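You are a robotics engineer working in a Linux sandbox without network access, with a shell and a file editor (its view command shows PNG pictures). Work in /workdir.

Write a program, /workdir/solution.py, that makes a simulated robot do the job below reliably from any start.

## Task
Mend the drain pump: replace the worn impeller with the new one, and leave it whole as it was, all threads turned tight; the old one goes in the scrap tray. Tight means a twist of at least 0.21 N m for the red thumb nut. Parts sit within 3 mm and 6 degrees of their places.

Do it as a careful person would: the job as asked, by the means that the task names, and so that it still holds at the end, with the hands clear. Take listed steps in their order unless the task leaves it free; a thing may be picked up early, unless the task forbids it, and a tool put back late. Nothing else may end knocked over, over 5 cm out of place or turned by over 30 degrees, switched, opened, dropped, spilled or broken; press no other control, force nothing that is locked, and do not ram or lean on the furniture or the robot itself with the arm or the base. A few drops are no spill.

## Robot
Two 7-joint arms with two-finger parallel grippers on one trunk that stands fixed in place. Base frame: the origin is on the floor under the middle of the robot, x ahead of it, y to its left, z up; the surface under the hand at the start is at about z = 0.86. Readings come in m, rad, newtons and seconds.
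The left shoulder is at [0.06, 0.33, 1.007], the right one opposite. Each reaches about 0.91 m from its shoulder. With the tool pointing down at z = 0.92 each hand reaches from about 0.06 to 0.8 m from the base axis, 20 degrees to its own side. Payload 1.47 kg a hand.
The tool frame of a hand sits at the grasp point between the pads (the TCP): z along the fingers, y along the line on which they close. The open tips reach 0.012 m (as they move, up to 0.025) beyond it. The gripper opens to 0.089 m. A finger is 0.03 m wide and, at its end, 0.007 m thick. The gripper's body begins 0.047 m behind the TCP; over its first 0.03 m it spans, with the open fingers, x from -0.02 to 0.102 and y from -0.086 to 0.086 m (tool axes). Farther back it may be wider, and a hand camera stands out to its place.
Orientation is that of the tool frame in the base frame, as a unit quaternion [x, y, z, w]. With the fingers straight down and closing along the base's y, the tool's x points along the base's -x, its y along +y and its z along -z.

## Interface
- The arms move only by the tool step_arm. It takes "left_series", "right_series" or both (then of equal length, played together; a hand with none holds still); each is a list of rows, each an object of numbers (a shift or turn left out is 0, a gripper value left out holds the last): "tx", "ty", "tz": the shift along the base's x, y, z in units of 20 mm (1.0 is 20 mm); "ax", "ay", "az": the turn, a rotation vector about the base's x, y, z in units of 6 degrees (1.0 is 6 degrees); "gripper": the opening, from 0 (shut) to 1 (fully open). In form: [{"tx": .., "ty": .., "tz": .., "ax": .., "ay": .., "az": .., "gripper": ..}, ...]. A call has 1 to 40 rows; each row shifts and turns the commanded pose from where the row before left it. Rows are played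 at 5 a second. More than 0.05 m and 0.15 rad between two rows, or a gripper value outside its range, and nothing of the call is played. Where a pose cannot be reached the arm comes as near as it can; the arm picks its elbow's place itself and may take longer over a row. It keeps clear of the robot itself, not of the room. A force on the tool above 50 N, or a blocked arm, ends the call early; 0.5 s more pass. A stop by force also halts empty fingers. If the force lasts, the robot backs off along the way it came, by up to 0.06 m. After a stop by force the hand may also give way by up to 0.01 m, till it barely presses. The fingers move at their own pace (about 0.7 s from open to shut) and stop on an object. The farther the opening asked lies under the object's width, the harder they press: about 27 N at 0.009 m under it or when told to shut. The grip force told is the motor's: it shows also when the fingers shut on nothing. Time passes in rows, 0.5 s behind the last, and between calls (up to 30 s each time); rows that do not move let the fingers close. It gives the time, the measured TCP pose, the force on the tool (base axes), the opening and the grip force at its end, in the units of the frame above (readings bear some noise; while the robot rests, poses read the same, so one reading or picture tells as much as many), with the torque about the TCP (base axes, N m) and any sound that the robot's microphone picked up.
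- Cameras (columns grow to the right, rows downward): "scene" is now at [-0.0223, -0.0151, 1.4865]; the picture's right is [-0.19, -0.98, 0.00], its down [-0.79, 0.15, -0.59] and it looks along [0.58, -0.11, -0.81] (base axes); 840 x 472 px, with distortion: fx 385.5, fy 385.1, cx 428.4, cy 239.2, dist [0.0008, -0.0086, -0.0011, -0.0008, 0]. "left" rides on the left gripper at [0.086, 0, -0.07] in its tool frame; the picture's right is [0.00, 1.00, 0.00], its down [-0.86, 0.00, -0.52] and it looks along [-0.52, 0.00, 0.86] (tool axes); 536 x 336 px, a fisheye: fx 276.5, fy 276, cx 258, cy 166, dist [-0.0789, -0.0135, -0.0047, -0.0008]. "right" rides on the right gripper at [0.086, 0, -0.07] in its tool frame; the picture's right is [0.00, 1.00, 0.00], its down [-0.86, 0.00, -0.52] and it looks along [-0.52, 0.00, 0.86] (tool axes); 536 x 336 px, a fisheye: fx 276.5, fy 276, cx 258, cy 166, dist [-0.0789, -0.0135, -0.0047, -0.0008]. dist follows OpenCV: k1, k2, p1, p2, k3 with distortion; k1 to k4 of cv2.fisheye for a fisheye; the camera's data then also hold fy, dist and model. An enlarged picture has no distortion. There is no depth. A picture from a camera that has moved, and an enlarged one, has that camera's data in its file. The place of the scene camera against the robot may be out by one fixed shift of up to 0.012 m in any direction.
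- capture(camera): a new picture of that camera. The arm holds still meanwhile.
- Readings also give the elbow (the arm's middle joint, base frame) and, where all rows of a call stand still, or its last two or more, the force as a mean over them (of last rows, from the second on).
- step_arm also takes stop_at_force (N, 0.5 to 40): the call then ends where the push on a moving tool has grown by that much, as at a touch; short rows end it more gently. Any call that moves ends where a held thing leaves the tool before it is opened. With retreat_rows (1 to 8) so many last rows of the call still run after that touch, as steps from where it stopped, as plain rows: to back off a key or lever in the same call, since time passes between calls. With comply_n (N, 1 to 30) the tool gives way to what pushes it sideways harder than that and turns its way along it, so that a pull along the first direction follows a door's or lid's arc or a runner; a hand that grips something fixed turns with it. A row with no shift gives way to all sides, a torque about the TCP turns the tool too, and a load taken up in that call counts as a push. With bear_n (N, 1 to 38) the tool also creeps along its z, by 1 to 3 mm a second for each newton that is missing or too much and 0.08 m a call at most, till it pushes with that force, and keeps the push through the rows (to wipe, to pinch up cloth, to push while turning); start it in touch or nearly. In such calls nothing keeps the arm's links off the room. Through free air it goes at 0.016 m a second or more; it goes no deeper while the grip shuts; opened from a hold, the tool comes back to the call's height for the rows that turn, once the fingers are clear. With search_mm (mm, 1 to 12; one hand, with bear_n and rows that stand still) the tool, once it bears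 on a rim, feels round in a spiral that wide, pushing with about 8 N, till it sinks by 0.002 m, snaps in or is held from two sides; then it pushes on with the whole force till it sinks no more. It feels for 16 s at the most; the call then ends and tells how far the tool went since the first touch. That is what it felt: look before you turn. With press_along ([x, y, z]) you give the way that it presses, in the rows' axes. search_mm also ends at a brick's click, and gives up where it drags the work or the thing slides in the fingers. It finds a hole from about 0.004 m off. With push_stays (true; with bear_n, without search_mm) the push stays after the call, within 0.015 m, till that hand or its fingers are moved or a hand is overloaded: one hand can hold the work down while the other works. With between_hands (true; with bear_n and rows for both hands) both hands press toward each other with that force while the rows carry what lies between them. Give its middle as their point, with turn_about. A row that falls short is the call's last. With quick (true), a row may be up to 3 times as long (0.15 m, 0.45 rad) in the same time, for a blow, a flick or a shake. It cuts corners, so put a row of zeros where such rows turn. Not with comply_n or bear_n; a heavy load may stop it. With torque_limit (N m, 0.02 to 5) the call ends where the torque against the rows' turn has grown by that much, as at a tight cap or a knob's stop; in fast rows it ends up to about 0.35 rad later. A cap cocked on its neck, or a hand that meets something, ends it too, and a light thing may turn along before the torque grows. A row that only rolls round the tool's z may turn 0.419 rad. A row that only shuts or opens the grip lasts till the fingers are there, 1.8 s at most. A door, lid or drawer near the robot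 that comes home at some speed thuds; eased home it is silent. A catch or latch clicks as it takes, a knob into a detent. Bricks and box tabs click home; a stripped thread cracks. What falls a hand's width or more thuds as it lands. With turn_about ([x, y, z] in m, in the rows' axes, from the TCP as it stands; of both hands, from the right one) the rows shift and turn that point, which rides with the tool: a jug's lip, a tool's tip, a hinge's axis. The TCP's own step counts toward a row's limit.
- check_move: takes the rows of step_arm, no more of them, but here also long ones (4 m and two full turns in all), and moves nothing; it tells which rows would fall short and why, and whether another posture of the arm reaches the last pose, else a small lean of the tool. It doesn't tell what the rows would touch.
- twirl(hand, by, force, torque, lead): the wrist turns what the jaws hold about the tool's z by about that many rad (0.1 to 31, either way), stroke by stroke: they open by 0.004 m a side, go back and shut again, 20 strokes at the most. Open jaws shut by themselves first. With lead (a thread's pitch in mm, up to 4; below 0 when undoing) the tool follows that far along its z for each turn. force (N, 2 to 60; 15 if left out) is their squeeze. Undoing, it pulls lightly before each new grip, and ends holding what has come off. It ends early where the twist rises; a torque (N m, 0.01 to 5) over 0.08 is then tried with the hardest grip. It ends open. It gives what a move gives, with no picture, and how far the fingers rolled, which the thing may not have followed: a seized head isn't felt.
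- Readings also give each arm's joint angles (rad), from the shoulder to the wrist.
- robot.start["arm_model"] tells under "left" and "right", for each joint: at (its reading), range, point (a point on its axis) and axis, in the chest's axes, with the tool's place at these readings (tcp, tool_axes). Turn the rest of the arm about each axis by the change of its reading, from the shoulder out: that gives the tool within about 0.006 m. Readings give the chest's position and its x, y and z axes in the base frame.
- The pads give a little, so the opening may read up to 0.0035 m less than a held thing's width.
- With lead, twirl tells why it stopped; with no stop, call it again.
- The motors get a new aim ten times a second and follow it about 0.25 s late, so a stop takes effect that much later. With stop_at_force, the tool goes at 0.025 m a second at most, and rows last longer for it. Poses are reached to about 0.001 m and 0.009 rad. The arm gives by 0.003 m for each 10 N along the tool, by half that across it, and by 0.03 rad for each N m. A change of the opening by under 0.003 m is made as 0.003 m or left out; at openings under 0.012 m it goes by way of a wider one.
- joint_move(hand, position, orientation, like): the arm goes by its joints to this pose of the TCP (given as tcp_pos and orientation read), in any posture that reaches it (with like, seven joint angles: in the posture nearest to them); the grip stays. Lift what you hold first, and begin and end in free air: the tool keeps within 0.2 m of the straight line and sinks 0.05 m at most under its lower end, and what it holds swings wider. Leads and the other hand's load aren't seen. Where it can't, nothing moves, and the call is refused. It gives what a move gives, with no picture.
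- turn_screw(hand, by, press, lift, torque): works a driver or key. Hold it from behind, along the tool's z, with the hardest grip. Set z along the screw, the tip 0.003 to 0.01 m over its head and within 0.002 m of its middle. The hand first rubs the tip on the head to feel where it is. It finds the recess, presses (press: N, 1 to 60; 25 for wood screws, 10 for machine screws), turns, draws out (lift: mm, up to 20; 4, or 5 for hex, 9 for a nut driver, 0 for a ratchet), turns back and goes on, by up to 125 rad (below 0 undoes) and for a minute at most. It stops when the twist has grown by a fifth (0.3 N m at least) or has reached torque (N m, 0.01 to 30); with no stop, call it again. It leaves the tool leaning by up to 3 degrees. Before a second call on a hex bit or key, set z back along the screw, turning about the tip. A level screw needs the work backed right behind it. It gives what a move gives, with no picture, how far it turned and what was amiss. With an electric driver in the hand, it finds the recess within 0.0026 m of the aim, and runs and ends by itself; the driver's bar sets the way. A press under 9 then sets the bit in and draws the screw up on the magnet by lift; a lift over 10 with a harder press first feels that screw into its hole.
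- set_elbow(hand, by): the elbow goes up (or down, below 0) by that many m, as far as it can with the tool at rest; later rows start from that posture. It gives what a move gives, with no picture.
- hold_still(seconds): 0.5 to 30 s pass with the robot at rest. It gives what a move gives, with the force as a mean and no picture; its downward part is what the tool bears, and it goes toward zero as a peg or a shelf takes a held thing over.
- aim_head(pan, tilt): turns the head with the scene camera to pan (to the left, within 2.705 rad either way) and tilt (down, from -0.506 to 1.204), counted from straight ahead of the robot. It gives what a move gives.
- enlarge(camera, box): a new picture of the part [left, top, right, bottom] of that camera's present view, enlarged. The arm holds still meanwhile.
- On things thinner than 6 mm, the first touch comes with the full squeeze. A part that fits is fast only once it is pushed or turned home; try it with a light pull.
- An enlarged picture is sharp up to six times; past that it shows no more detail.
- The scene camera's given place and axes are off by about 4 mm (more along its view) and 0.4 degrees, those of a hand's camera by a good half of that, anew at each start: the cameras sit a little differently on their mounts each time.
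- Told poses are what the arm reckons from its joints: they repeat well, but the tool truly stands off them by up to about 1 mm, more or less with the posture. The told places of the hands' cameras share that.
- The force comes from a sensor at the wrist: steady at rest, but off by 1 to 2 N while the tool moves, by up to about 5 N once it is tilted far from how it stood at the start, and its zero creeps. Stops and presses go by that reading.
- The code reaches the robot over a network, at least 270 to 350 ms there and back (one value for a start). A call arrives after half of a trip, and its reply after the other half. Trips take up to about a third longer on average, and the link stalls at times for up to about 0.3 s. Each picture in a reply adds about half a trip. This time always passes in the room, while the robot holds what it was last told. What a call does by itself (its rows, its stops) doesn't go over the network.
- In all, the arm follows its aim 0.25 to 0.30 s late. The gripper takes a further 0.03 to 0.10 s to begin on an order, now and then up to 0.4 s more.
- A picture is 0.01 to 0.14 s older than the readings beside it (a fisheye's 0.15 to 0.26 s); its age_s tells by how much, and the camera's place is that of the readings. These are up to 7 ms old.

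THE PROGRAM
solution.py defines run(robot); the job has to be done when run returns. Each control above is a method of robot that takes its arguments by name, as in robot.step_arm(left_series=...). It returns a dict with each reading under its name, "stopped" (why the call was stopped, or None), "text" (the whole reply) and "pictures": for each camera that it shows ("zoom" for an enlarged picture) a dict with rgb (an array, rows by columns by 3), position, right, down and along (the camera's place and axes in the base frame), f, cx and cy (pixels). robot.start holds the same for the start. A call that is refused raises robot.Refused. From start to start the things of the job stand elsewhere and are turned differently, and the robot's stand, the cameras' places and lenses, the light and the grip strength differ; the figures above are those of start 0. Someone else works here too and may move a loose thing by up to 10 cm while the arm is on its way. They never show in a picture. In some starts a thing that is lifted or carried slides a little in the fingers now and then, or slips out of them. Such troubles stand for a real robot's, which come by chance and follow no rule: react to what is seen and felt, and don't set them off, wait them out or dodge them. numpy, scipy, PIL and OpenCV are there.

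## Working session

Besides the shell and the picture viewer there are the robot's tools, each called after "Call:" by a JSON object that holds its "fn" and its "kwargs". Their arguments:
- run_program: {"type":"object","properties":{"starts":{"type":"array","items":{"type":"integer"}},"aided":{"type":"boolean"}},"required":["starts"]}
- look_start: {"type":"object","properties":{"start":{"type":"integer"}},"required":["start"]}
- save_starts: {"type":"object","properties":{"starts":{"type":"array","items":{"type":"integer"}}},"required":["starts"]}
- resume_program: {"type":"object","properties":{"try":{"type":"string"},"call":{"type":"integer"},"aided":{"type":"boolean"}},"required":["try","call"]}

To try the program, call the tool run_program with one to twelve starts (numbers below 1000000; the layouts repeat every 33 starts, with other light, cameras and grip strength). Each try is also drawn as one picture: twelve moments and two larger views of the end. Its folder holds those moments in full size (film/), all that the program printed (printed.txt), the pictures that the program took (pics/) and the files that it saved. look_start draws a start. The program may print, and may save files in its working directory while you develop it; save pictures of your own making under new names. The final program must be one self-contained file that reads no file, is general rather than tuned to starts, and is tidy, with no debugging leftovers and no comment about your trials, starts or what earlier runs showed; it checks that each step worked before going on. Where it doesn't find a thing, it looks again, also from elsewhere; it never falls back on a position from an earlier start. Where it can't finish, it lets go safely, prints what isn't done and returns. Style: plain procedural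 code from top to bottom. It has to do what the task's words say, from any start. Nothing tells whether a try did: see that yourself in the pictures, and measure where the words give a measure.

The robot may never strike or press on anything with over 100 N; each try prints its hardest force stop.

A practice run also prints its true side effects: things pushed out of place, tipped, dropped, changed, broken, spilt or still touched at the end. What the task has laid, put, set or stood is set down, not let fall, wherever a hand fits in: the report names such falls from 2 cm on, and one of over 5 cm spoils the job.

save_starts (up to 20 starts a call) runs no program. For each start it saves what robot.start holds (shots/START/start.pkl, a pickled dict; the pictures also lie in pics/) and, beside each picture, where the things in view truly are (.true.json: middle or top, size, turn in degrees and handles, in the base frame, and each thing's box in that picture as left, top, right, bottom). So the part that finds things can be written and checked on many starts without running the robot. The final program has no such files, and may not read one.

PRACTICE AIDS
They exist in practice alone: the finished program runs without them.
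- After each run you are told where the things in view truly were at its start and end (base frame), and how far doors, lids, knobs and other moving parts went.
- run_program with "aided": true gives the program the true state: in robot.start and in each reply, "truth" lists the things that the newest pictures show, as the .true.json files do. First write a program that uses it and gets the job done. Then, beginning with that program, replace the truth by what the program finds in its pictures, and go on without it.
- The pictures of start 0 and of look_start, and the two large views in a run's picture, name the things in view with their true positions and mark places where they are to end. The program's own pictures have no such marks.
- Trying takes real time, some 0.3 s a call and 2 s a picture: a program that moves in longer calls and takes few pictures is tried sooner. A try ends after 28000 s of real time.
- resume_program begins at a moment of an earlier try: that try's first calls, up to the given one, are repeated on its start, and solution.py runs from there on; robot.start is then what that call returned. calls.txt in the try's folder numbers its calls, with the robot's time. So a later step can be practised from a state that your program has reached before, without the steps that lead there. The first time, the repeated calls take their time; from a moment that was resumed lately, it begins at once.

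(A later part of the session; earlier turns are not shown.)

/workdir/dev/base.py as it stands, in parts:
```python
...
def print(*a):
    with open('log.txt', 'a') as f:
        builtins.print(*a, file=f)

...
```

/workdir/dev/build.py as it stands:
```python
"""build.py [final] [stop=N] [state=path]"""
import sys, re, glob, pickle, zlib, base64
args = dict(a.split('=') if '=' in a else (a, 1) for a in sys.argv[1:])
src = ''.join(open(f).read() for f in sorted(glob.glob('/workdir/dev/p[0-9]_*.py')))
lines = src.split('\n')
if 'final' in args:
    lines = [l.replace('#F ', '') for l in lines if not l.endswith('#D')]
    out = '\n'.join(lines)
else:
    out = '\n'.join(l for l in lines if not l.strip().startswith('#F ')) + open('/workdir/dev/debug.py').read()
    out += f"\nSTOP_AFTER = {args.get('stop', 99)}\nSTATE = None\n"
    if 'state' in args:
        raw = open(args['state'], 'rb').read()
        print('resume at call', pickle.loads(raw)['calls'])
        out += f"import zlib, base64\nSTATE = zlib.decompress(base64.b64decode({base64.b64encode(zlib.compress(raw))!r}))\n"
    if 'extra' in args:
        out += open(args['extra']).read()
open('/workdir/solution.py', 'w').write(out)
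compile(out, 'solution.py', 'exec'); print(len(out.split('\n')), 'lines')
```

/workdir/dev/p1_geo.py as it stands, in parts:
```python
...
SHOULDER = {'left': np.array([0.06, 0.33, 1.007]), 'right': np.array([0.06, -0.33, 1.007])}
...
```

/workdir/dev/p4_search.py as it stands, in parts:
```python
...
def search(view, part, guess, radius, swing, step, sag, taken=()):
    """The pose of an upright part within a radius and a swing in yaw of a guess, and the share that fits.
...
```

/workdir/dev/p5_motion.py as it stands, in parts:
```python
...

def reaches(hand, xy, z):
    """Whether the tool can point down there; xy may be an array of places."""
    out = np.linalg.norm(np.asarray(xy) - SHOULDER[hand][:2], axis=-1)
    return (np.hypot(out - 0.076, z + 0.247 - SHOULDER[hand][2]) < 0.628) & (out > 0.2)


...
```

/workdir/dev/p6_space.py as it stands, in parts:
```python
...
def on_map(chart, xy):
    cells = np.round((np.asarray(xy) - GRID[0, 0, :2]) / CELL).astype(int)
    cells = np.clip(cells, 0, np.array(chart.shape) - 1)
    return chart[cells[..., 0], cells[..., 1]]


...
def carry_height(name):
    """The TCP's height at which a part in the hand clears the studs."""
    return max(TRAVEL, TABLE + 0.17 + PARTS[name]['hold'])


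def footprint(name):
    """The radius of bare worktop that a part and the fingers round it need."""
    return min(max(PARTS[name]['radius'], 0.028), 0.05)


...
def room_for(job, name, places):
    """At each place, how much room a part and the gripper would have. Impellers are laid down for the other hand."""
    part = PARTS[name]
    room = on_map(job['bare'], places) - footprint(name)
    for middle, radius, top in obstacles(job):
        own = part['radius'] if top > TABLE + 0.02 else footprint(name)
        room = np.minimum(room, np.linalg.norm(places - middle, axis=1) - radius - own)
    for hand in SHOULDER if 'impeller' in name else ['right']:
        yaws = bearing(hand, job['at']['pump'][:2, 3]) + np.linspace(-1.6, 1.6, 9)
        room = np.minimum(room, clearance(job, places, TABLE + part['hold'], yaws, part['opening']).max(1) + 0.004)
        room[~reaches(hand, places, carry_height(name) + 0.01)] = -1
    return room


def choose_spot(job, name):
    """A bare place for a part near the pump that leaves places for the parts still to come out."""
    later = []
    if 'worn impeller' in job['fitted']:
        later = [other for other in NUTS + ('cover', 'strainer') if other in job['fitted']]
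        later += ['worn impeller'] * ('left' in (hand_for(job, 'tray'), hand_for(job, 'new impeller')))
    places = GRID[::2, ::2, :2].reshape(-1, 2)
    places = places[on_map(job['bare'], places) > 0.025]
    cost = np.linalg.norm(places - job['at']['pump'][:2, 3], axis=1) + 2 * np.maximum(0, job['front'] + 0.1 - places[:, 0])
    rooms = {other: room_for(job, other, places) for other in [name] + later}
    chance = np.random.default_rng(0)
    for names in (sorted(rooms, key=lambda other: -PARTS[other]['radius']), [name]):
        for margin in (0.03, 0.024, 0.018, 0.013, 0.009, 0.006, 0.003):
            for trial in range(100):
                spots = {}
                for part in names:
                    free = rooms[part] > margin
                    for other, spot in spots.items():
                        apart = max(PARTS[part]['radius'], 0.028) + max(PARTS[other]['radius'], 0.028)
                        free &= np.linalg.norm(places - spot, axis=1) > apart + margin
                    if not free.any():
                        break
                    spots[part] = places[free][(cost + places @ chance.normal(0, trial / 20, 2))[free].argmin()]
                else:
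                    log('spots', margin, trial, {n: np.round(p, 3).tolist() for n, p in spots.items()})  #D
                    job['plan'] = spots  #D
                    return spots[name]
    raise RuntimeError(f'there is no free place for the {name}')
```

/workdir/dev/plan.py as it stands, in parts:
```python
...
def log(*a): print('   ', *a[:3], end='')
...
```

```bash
        raise RuntimeError(f'the fingers missed the {name}')
    job['held'] = dict(hand=hand, name=name, grip=np.linalg.inv(tool_pose(job, hand)) @ at)
    job['at'][name] = at
    job['sides'][name] = yaw_of(tool_pose(job, hand)) - yaw_of(at)


def release(job, hand, name):
    play(job, hand, [fingers_to(PARTS[name]['opening']), row()])
    job['held'] = None
    go(job, hand, lifted(job['aim'][hand], 0.03), stride=0.015)


def pick_up(job, hand, name):
    """Takes a loose part, unless it is in a hand already."""
    if job['held']:
        return
    opening = PARTS[name]['opening']
    find(job, hand, name, lambda: over(grasp_pose(job, hand, name), TRAVEL), opening)
    find(job, hand, name, lambda: lifted(grasp_pose(job, hand, name), 0.045), opening)
    reach_down(job, hand, grasp_pose(job, hand, name), opening)
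    close_on(job, hand, name, job['at'][name])
    go(job, hand, lifted(job['aim'][hand], 0.02), stride=0.01)


def placing_pose(job, foot, yaw):
    """The tool's pose, at about this yaw, with which the held part stands on the frame foot."""
    grip = job['held']['grip']
    return turned_to(foot, yaw_of(pointing_down([0, 0], 0, yaw) @ grip)) @ np.linalg.inv(grip)


def setting_pose(job, xy, floor):
    """A pose of the tool with room for standing the held part at xy."""
    hand, part = job['held']['hand'], PARTS[job['held']['name']]
    return pointing_down(xy, floor + part['hold'], choose_yaw(job, hand, xy, floor + part['hold'], part['opening'], bearing(hand, xy)))


def set_down(job, xy, floor):
    """Stands the held part on the worktop or in the tray."""
    hand, name = job['held']['hand'], job['held']['name']
    pose = setting_pose(job, xy, floor)
    travel(job, hand, lifted(pose, 0.04))
    measure_hold(job)
    pose = placing_pose(job, upright(xy, floor), yaw_of(pose))
    if not move(job, hand, lifted(pose, 0.006), stride=0.005, stop_at_force=4):
        move(job, hand, lifted(pose, -0.005), stride=0.001, stop_at_force=3)
    check_hold(job)
    at = tool_pose(job, hand) @ job['held']['grip']
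    log('set down', name, np.round(at[:3, 3], 4))  #D
    if at[2, 3] > floor + 0.007:
        raise RuntimeError(f'something lies under the {name}')
    job['at'][name] = upright(at[:2, 3], floor, yaw_of(at))
    release(job, hand, name)


def put_aside(job):
    """Stands the held part on a bare spot of the worktop."""
    hand, name = job['held']['hand'], job['held']['name']
    for _ in range(3):
        xy = choose_spot(job, name)
        travel(job, hand, over(setting_pose(job, xy, TABLE), carry_height(name)))
        if is_bare(job, hand, xy, footprint(name)):
            return set_down(job, xy, TABLE)
    raise RuntimeError(f'there is no bare place for the {name}')


def take_out(job, name):
    """Lifts the cover, the strainer or an impeller out of the pump."""
    inspect(job, name)
    pose = grasp_pose(job, 'right', name)
    go(job, 'right', over(pose, TRAVEL - 0.015))
    reach_down(job, 'right', pose, PARTS[name]['opening'])
    close_on(job, 'right', name, seat_of(job, name, job['fitted'][name]))
    draw_out(job, name)


def draw_out(job, name):
    """Lifts the held part clear of the pump, unless the pump comes along with it."""
    pose = job['aim']['right']
    stopped = move(job, 'right', lifted(pose, PARTS[name]['entry'] + 0.004), stride=0.003, stop_at_force=7)
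    check_hold(job)
    if stopped:
        move(job, 'right', pose, stride=0.002, stop_at_force=5)
        release(job, 'right', name)
        raise RuntimeError(f'the {name} does not come out')
    del job['fitted'][name]
    go(job, 'right', over(pose, carry_height(name)), stride=0.015)


def seating_pose(job, name):
    """The tool's pose that puts the held part on its seat."""
    part, seat = PARTS[name], seat_of(job, name)
    xy, z = seat[:2, 3], seat[2, 3] + part['hold']
    side = yaw_of(pointing_down(xy, z, 0) @ job['held']['grip'])
    if name in NUTS:
        yaw = np.mean(free_arc(job, name))
    elif name == 'cover':
        yaw = yaw_of(seat) - side
    else:
        yaws = yaw_of(seat) - side + np.arange(0, 2 * math.pi, part['period'] or 2 * math.pi)
        prefer = min(yaws, key=lambda option: abs(wrap(option - yaw_of(seat) - part['side'])))
        yaw = choose_yaw(job, 'right', xy, z, part['opening'], prefer, part['period'])
    return placing_pose(job, seat, yaw)


def rub_in(job, push):
    """Circles the held part under a push, so that a lip that has caught drops in."""
    path = [min(0.0016, 0.0003 * k) * heading(k * math.pi / 4) for k in range(19)] + [np.zeros(2)]
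    play(job, 'right', [row([*(b - a), 0]) for a, b in zip(path, path[1:])], bear_n=push)


def lower_into_pump(job, name, rest):
    """Lowers the held part until it rests at that height over its seat; if it catches, it is aimed anew."""
    hand, part = 'right', PARTS[name]
    for attempt in range(7):
        find(job, hand, 'pump', lambda: over(seating_pose(job, name), carry_height(name), back=0.03))
        measure_hold(job)
        pose = frame(np.append(0.0007 * (attempt > 1) * heading(2.4 * attempt), 0)) @ seating_pose(job, name)
        above = lifted(pose, part['entry'] + 0.003)
        touched = move(job, hand, lifted(pose, carry_height(name) - pose[2, 3]), above, stride=0.005, stop_at_force=5)
        check_hold(job)
        if not touched:
            settle(job, hand, above, 0.0004)
            touched = move(job, hand, lifted(job['aim'][hand], rest - part['entry'] - 0.009), stride=0.002, stop_at_force=4)
            check_hold(job)
        log('lowered', name, attempt, round((tool_pose(job, hand)[2, 3] - pose[2, 3]) * 1000, 1))  #D
        if touched and name not in NUTS and tool_pose(job, hand)[2, 3] < pose[2, 3] + 0.012:
            rub_in(job, 6 + 3 * min(attempt, 4))
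            check_hold(job)
            log('rubbed', name, attempt, round((tool_pose(job, hand)[2, 3] - pose[2, 3]) * 1000, 1))  #D
        if touched and tool_pose(job, hand)[2, 3] < pose[2, 3] + rest + SEATED + 0.0004 * attempt:
            return
        go(job, hand, lifted(job['aim'][hand], max(0.005, above[2, 3] - job['aim'][hand][2, 3])), stride=0.005)
    raise RuntimeError(f'the {name} does not go into its place')


def put_in(job, name):
    """Seats the new impeller, the strainer or the cover in the pump."""
    if job['fitted'].get(name, 0) > SEATED:
        take_out(job, name)
    if name not in job['fitted']:
        pick_up(job, 'right', name)
        lower_into_pump(job, name, 0.0)
        job['fitted'][name] = 0.0
        release(job, 'right', name)
    height = inspect(job, name)
    if height is None or height > SEATED:
        job['fitted'][name] = height or 2 * SEATED
        raise RuntimeError(f'the {name} does not sit in its place')


# ---------------------------------------------------------------- the thumb nuts

def roll_rows(angle, pace, lead=0.0):
    """Rows that roll a hand about the vertical and rise by a lead for each turn."""
    count = max(1, math.ceil(abs(angle) / pace))
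    return [row([0, 0, lead * angle / count / (2 * math.pi)], [0, 0, angle / count])] * count


def nut_pose(job, name, yaw):
    """The tool round a nut on its stud, with the fingertips clear of the cover."""
    seat = seat_of(job, name, max(job['fitted'][name], 0.0015))
    return pointing_down(seat[:2, 3], seat[2, 3] + PARTS[name]['hold'], yaw)


def reach_nut(job, name, end):
    """Brings the open fingers round a nut at one end of their free arc, and returns that arc."""
    inspect(job, name)
    arc = free_arc(job, name)
    go(job, 'right', over(nut_pose(job, name, arc[end]), TRAVEL - 0.015))
    reach_down(job, 'right', nut_pose(job, name, arc[end]), PARTS[name]['opening'])
    return arc


def take_new_hold(job, name, arc, end):
    """Opens the fingers round a nut and rolls them to one end of the arc; if they were off its axis, after a new look."""
    if np.linalg.norm(force(job, 'right')[:2]) > 5.5:
        release(job, 'right', name)
        return reach_nut(job, name, end)
    aim, pose = job['aim']['right'], nut_pose(job, name, arc[end])
    straight = nut_pose(job, name, yaw_of(aim))
    play(job, 'right', [fingers_to(PARTS[name]['opening'])] + rows_between('right', aim, straight, 0.01)
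         + roll_rows(twist('right', pose) - twist('right', straight), 0.41))
    allow_for_sag(job, 'right')
    settle(job, 'right', pose, 0.0008)
    return arc


def stroke(job, name, rows, **options):
    """Grips a nut as hard as the fingers can, plays the rows and counts the turn. Returns whether they were stopped."""
    start = twist('right', tool_pose(job, 'right'))
    stopped = play(job, 'right', [fingers_to(PARTS[name]['width'] - 0.016), row()] + rows, **options)
    if not holds(job, 'right', name):
        raise RuntimeError(f'the fingers missed the {name}')
    turns = (twist('right', tool_pose(job, 'right')) - start) / (2 * math.pi)
    job['fitted'][name] = min(max(job['fitted'][name] + PITCH * turns, 0.0), THREAD)
    return stopped


def comes_free(job):
    """Whether the gripped nut follows two light pulls."""
    start = tool_pose(job, 'right')[2, 3]
    for _ in range(2):
        if force(job, 'right')[2] < -2.2:
            return False
        play(job, 'right', [row([0, 0, 0.0012]), row()])
    return force(job, 'right')[2] > -2.2 and tool_pose(job, 'right')[2, 3] > start + 0.001


def unscrew(job, name):
    """Turns a nut off its stud and lifts it away."""
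    arc = reach_nut(job, name, 0)
    for _ in range(math.ceil(11 * 2 * math.pi / (arc[1] - arc[0]))):
        stroke(job, name, roll_rows(arc[1] - arc[0], 0.41, PITCH))
        if job['fitted'][name] > THREAD - 0.1 * PITCH and comes_free(job):
            pose = tool_pose(job, 'right')
            close_on(job, 'right', name, upright(pose[:2, 3], pose[2, 3] - PARTS[name]['hold']))
            return draw_out(job, name)
        arc = take_new_hold(job, name, arc, 0)
    raise RuntimeError(f'the {name} does not come off')


def screw_on(job, name):
    """Puts a nut on its stud and turns it down till it touches the cover."""
    if name in job['fitted']:
        arc = reach_nut(job, name, 1)
    else:
        pick_up(job, 'right', name)
        lower_into_pump(job, name, THREAD)
        job['fitted'][name], job['held'] = THREAD, None
        arc = take_new_hold(job, name, free_arc(job, name), 1)
    for _ in range(math.ceil(9 * 2 * math.pi / (arc[1] - arc[0]))):
        if job['fitted'][name] > 1.1 * PITCH:
            stroke(job, name, roll_rows(arc[0] - arc[1], 0.41, PITCH))
        elif stroke(job, name, roll_rows(arc[0] - arc[1], 0.1), torque_limit=0.08):
            break
        arc = take_new_hold(job, name, arc, 1)
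    release(job, 'right', name)
    height = inspect(job, name)
    if height is None or height > SEATED:
        raise RuntimeError(f'the {name} has not gone down its stud')


def wring(job, name):
    """Turns a nut till it is tight and the fingers slide round it. Returns the twist that it then bears."""
    arc = reach_nut(job, name, 1)
    for _ in range(8):
        angle, zero = min(1.4, arc[1] - arc[0]), job['now']['right_ft_torque'][2]
        stroke(job, name, roll_rows(-0.5 * angle, 0.07))
        twists = []
        for _ in range(5):
            play(job, 'right', roll_rows(-0.1 * angle, 0.04))
            twists.append(job['now']['right_ft_torque'][2] - zero)
        log('wring', name, np.round(twists, 2))  #D
        if np.median(twists) > TIGHT:
            break
        arc = take_new_hold(job, name, arc, 1)
    release(job, 'right', name)
    return float(np.median(twists))


def tighten(job):
    """Tightens the nuts in turn, twice over, as each changes the load on the other."""
    for _ in range(2):
        twists = {name: wring(job, name) for name in reversed(NUTS)}
    for name in NUTS:
        height = inspect(job, name)
        if twists[name] < TIGHT or height is None or height > SEATED:
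            raise RuntimeError(f'the {name} is not tight on the cover')
    print('The nuts bear', ' and '.join(f'{twists[name]:.2f}' for name in NUTS), 'N m.')


# ---------------------------------------------------------------- the job

def prepare(job):
    """Clears the head's view, finds the things and measures the right hand's camera."""
    for hand, sense in (('left', -1), ('right', 1)):
        rise = max(0.0, HIGH + 0.02 - job['aim'][hand][2, 3])
        inward = sense * math.copysign(0.14, job['now'][hand + '_joint angles'][6])
        play(job, hand, [row([0, 0, rise / 3], [0, 0, inward])] * 3)
        stand_aside(job, hand)
    view = survey(job)
    seen_at = job['at']['pump']
    calibrate(job)
    shift = (job['at']['pump'] - seen_at)[:3, 3] * [1, 1, 0]
    if np.linalg.norm(shift) < 0.03:
        job['scene shift'] = job['scene shift'] + shift
        for name in ('tray', 'new impeller'):
            job['at'][name] = frame(shift) @ job['at'][name]
        map_worktop(job, dict(view, pose=frame(shift) @ view['pose']))
    else:
        raise RuntimeError('the pump has been moved')


def remove(job, name):
    """Takes a part out of the pump and stands it on the worktop."""
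    if name not in job['fitted']:
        pick_up(job, 'right', name)
    elif name in NUTS:
        unscrew(job, name)
    else:
        take_out(job, name)
    put_aside(job)


def hand_over(job, name, hand):
    """Gets an impeller into this hand: by way of the worktop, if only the other one has it or reaches it."""
    if not job['held'] and not reaches(hand, job['at'][name][:2, 3], TRAVEL + 0.01):
        pick_up(job, 'left' if hand == 'right' else 'right', name)
    if job['held'] and job['held']['hand'] != hand:
        put_aside(job)
    pick_up(job, hand, name)


def scrap_worn(job):
    """Takes the worn impeller out and stands it in the tray."""
    name, hand = 'worn impeller', hand_for(job, 'tray')

    def viewpoint():
        return over(job['at']['tray'], TRAVEL, bearing(hand, job['at']['tray'][:2, 3]), 0.03)

    if name in job['fitted']:
        take_out(job, name)
    hand_over(job, name, hand)
    find(job, hand, 'tray', viewpoint)
    set_down(job, job['at']['tray'][:2, 3], TABLE + 0.004)
    find(job, hand, 'tray', viewpoint)
    find(job, hand, name, viewpoint)
    if np.linalg.norm((job['at'][name] - job['at']['tray'])[:2, 3]) > 0.02:
        raise RuntimeError(f'the {name} is not in the tray')


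def fit_new(job):
    name = 'new impeller'
    if name not in job['fitted']:
        hand_over(job, name, 'right')
    put_in(job, name)


def recover(job, name):
    """Finds a part that slipped out of the fingers: in its place in the pump, or else on the worktop."""
    if np.linalg.norm((job['at'][name] - seat_of(job, name))[:2, 3]) < 0.04:
        job['fitted'][name] = THREAD * (name in NUTS)
        try:
            if inspect(job, name) is not None:
                return job['lost'].discard(name)
        except RuntimeError as trouble:
            print(f'With the {name} in it, {trouble}')
        del job['fitted'][name]
    hunt(job, hand_for(job, name), name)
    job['lost'].discard(name)


def back_off(job):
    """After a hitch: lifts the working hand straight up, opened unless it carries a part."""
    hand = job['working']
    if hand:
        job['aim'][hand] = tool_pose(job, hand)
        if not job['held']:
            play(job, hand, [fingers_to(0.04), row()])
        move(job, hand, lifted(job['aim'][hand], max(0.0, TRAVEL - job['aim'][hand][2, 3])), stride=0.015, stop_at_force=12)


def attempt(job, title, step, *arguments):
    """Runs a step, and after a hitch runs it again from the state that it left. Returns whether it got done."""
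    for _ in range(5):
        try:
            for name in list(job['lost']):
                recover(job, name)
            step(job, *arguments)
            return True
        except (RuntimeError, job['robot'].Refused) as trouble:
            print(f'{title}: {trouble}')
            debug_trouble(job, title, trouble)  #D
            back_off(job)
    return False


def withdraw(job):
    """Leaves the hands empty and clear of the work."""
    if job['held']:
        put_aside(job)
    if job['working']:
        stand_aside(job, job['working'])


def new_job(robot):
    job = dict(robot=robot, now=robot.start, head=robot.start['head pan, tilt'], aim={}, camera={}, at={}, sides={}, lost=set(),
               held=None, working=None, fitted=dict.fromkeys(('worn impeller', 'strainer', 'cover') + NUTS, 0.0))
    job['scene shift'] = np.zeros(3)
    for hand in SHOULDER:
        job['aim'][hand] = tool_pose(job, hand)
        lens = make_view(robot.start['pictures'][hand])
        job['camera'][hand] = dict(lens=lens, mount=np.linalg.inv(job['aim'][hand]) @ lens['told'], error=np.zeros(6))
    return job


def run(robot):
    steps = [('find the things', prepare)]
    steps += [(f'take off the {name}', remove, name) for name in NUTS + ('cover', 'strainer')]
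    steps += [('put the worn impeller in the tray', scrap_worn), ('fit the new impeller', fit_new)]
    steps += [(f'put back the {name}', put_in, name) for name in ('strainer', 'cover')]
    steps += [(f'screw on the {name}', screw_on, name) for name in NUTS] + [('tighten the nuts', tighten)]
    robot, job = debug_begin(robot)  #D
    if job is None:  #D
        job = new_job(robot)  #D
    #F job = new_job(robot)
    for number, step in enumerate(steps):
        if debug_step(job, number, step[0]): continue  #D
        if not attempt(job, *step):
            print('Not done:', '; '.join(title for title, *_ in steps[number:]))
            break
    job['lost'].clear()
    attempt(job, 'clear the hands', withdraw)
    debug_end(job)  #D
EOF
python - <<'EOF'
def sub(f, a, b):
    s = open(f).read(); assert s.count(a) == 1, (f, a, s.count(a)); open(f, 'w').write(s.replace(a, b))
sub('/workdir/dev/p5_motion.py', '''def bearing(hand, xy):''', '''def over(pose, z, yaw=None, back=0.0):
    """The tool pointing down over a pose, at its yaw or another, drawn back from the camera's side."""
    yaw = yaw_of(pose) if yaw is None else yaw
    return pointing_down(pose[:2, 3] - back * heading(yaw), z, yaw)


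def bearing(hand, xy):''')
sub('/workdir/dev/debug.py', "for k in ('bare', 'tall'):", "for k in ('bare', 'tall', 'clutter'):")
sub('/workdir/dev/debug.py', "    log('!!!!! TROUBLE', title, trouble,", "    DBG['troubles'] = DBG.get('troubles', 0) + 1\n    log('!!!!! TROUBLE', title, trouble,")
EOF
cat > dev/plan.py <<'EOF'
from rec import *
import time
for f in ('p5_motion','p6_space','p7_look'): exec(open(f'/workdir/dev/{f}.py').read())
def log(*a): print('   ', *a[:3], end='')
def chart(job,spots={}):
    b=np.array(job['bare'],float); t=np.array(job['tall'],float)
    im=np.zeros(b.shape+(3,),np.uint8); im[b>0]=(90,130,170); im[job['clutter']==0]=(70,70,70); im[t==0]=(0,0,160)
    R=reaches('right',GRID[...,:2],1.1); L=reaches('left',GRID[...,:2],1.1)
    im[R^ndimage.binary_erosion(R)]=(0,255,0); im[L^ndimage.binary_erosion(L)]=(255,100,0)
    im=cv2.resize(im[::-1,::-1],None,fx=2,fy=2,interpolation=cv2.INTER_NEAREST)
    px=lambda p:(int((.7-p[1])/CELL*2),int((.9-p[0])/CELL*2))
    for n,p in job['at'].items(): cv2.circle(im,px(p[:2,3]),int(PARTS[n]['radius']/CELL*2),(255,255,255) if n in ('pump','tray','new impeller') else (0,255,255),1)
    return im[40:,100:]
ims=[]
for d in sys.argv[1:]:
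    job=pickle.load(open(f'/workdir/runs/{d}/state1.pkl','rb'))['job']
    v=[r for r in records(d) if r['tag']=='scan'][2]['view']; v['pose']=frame(job['scene shift'])@v['told']
    map_worktop(job,v); print(d,end=''); t0=time.time()
    for n in NUTS+('cover','strainer','worn impeller'):
        del job['fitted'][n]
        if n=='worn impeller' and 'left' not in (hand_for(job,'tray'),hand_for(job,'new impeller')): break
        try:
            xy=choose_spot(job,n); y=choose_yaw(job,'right',xy,TABLE+PARTS[n]['hold'],PARTS[n]['opening'],bearing('right',xy)); job['at'][n]=upright(xy,TABLE)
        except RuntimeError as e: print(e)
    print(f' {time.time()-t0:.1f}s', [np.round(np.diff(free_arc(job,n))[0],1) for n in NUTS]); ims.append(chart(job))
while len(ims)%3: ims.append(ims[0]*0)
cv2.imwrite('/workdir/tmp/a.png',np.vstack([np.hstack(ims[i:i+3]) for i in range(0,len(ims),3)]))
EOF
python dev/build.py; cd dev; python plan.py 019_start1 019_start2 019_start19 019_start23 019_start4 021_start30
```

```text
1501 lines
019_start1    spots 0.013 33    spots 0.018 54    spots 0.018 22    spots 0.018 15    spots 0.018 0 5.7s [np.float64(4.6), np.float64(3.7)]
019_start2    spots 0.024 7    spots 0.024 0    spots 0.024 0    spots 0.024 0    spots 0.024 0 6.5s [np.float64(4.6), np.float64(4.6)]
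019_start19    spots 0.013 3    spots 0.013 0    spots 0.013 0    spots 0.018 4    spots 0.018 0 5.9s [np.float64(4.6), np.float64(1.7)]
019_start23    spots 0.024 0    spots 0.024 0    spots 0.024 0    spots 0.024 0 3.7s [np.float64(4.6), np.float64(4.6)]
019_start4    spots 0.024 0    spots 0.024 0    spots 0.024 0    spots 0.024 0 3.5s [np.float64(4.6), np.float64(3.5)]
021_start30    spots 0.024 0    spots 0.024 0    spots 0.03 0    spots 0.03 0 3.8s [np.float64(4.6), np.float64(1.7)]
```

View /workdir/tmp/a.png

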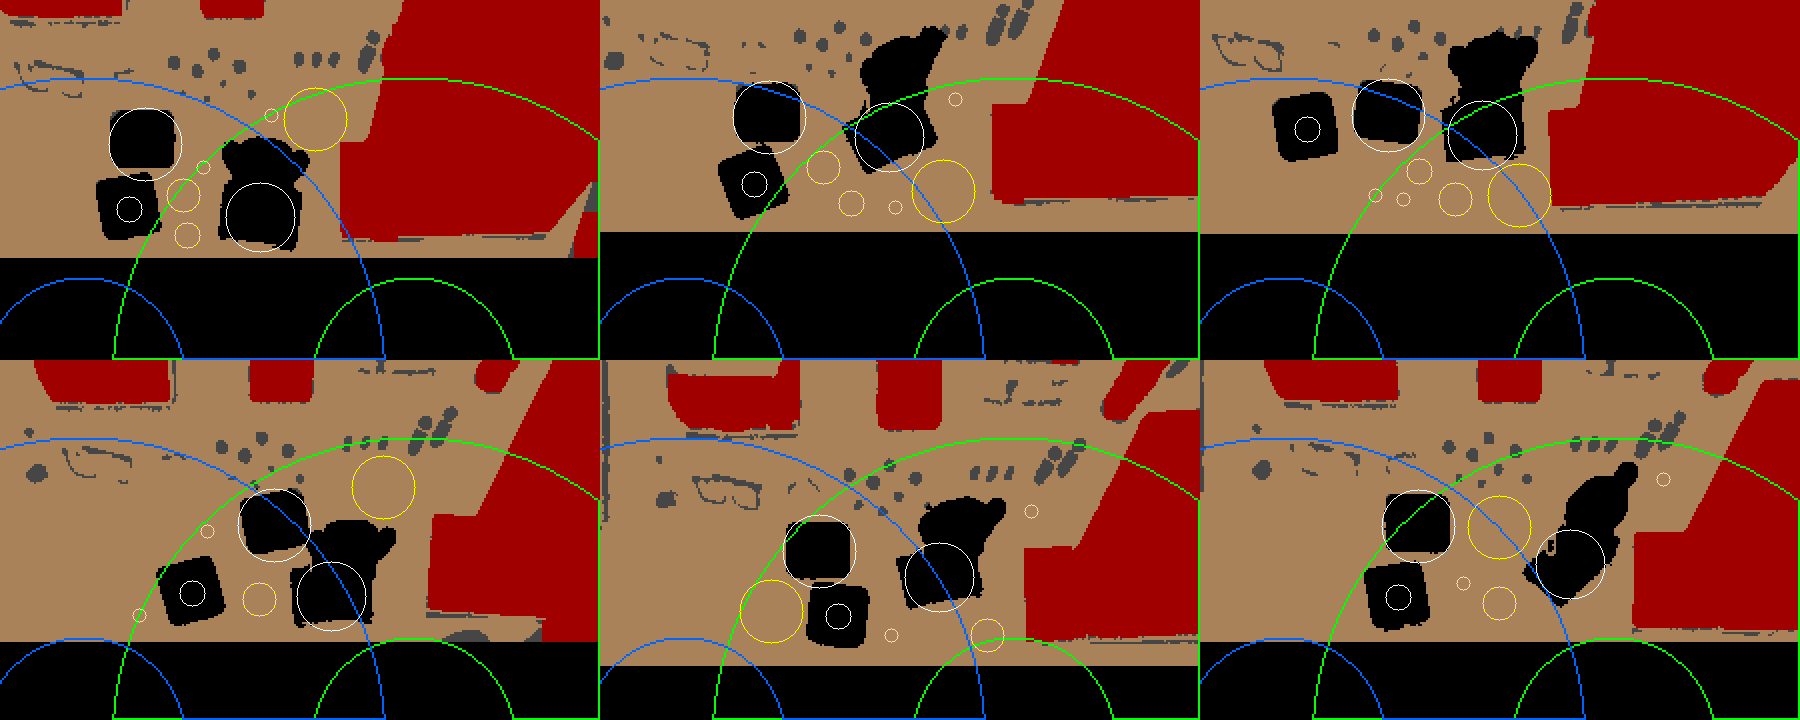

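```bash
cd /workdir; python - <<'EOF'
def sub(f, a, b):
    s = open(f).read(); assert s.count(a) == 1, (f, a, s.count(a)); open(f, 'w').write(s.replace(a, b))
sub('dev/p5_motion.py', '''def reaches(hand, xy, z):
    """Whether the tool can point down there; xy may be an array of places."""
    out = np.linalg.norm(np.asarray(xy) - SHOULDER[hand][:2], axis=-1)
    return (np.hypot(out - 0.076, z + 0.247 - SHOULDER[hand][2]) < 0.628) & (out > 0.2)
''', '''def spare_reach(hand, xy, z):
    """How far within its reach the tool is when it points down there; xy may be an array of places."""
    out = np.linalg.norm(np.asarray(xy) - SHOULDER[hand][:2], axis=-1)
    return np.minimum(0.628 - np.hypot(out - 0.076, z + 0.247 - SHOULDER[hand][2]), out - 0.2)


def reaches(hand, xy, z):
    return spare_reach(hand, xy, z) > 0
''')
sub('dev/p6_space.py', "        room[~reaches(hand, places, carry_height(name) + 0.01)] = -1\n", "        room = np.minimum(room, spare_reach(hand, places, carry_height(name) + 0.005))\n")
sub('dev/p6_space.py', "    room = on_map(job['bare'], places) - footprint(name)\n", "    room = np.minimum(on_map(job['bare'], places) - footprint(name), on_map(job['tall'], places) - part['radius'] - 0.005)\n")
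sub('dev/p6_space.py', "(0.03, 0.024, 0.018, 0.013, 0.009, 0.006, 0.003)", "(0.021, 0.017, 0.013, 0.009, 0.006, 0.003)")
EOF
cat > dev/sm.py <<'EOF'
"""sm.py run-prefix : short summary of each try"""
import sys, glob, re
for d in sorted(glob.glob(f'/workdir/runs/{sys.argv[1]}*')):
    try: L = open(d + '/log.txt').read().split('\n')
    except FileNotFoundError: continue
    out = []; low = {}
    for l in L:
        if l.startswith('====='):
            m = re.search(r'step (\d+)', l); out.append(f"|{m.group(1) if m else 'end ' + l.split('t=')[1]}")
        elif l.startswith('!!!!!'): out.append('\n   !' + l[14:].split(' [')[0] + ' @' + l.split(' [')[1].split(',')[-1].strip(" ']") + '\n')
        elif l.startswith('lowered'): out.append('L' + l.split()[-1])
        elif l.startswith('rubbed'): out.append('r' + l.split()[-1])
        elif l.startswith('height'):
            if abs(float(l.split()[-1])) > 1: out.append('h' + l.split()[-1])
        elif l.startswith('wring'):
            v = sorted(map(float, re.findall(r'-?\d+\.\d*', l))); out.append(f'w{v[2]:.2f}')
        elif l.startswith('spots'):
            if float(l.split()[1]) < .015: out.append('m' + l.split()[1])
        elif l.startswith('bare'):
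            a = l.split()
            if float(a[1]) < float(a[3]): out.append('B' + a[1])
        elif '> slid' in l: out.append('SLID<' + re.search(r'<(\d+)>', l).group(1) + '>')
        elif 'share=' in l:
            s = float(re.search(r'share=([\d.]+)', l).group(1))
            if s < 0.62: out.append(f"{l.split()[1]}<{re.search(r'<([0-9]+)>', l).group(1)}>{s}")
    print(d.split('/')[-1], ' '.join(out))
EOF
cd dev; python plan.py 019_start1 019_start2 019_start19 019_start23; cd ..; python dev/build.py
```

```text
019_start1    spots 0.009 20    spots 0.009 24    spots 0.009 20    spots 0.009 4    spots 0.013 0 5.8s [np.float64(4.6), np.float64(3.7)]
019_start2    spots 0.021 0    spots 0.021 0    spots 0.021 0    spots 0.021 0    spots 0.021 0 6.5s [np.float64(4.6), np.float64(4.6)]
019_start19    spots 0.013 14    spots 0.013 0    spots 0.013 0    spots 0.021 58    spots 0.021 0 6.0s [np.float64(4.6), np.float64(1.7)]
019_start23    spots 0.021 0    spots 0.021 0    spots 0.021 0    spots 0.021 0 3.7s [np.float64(4.6), np.float64(4.6)]
1505 lines
```

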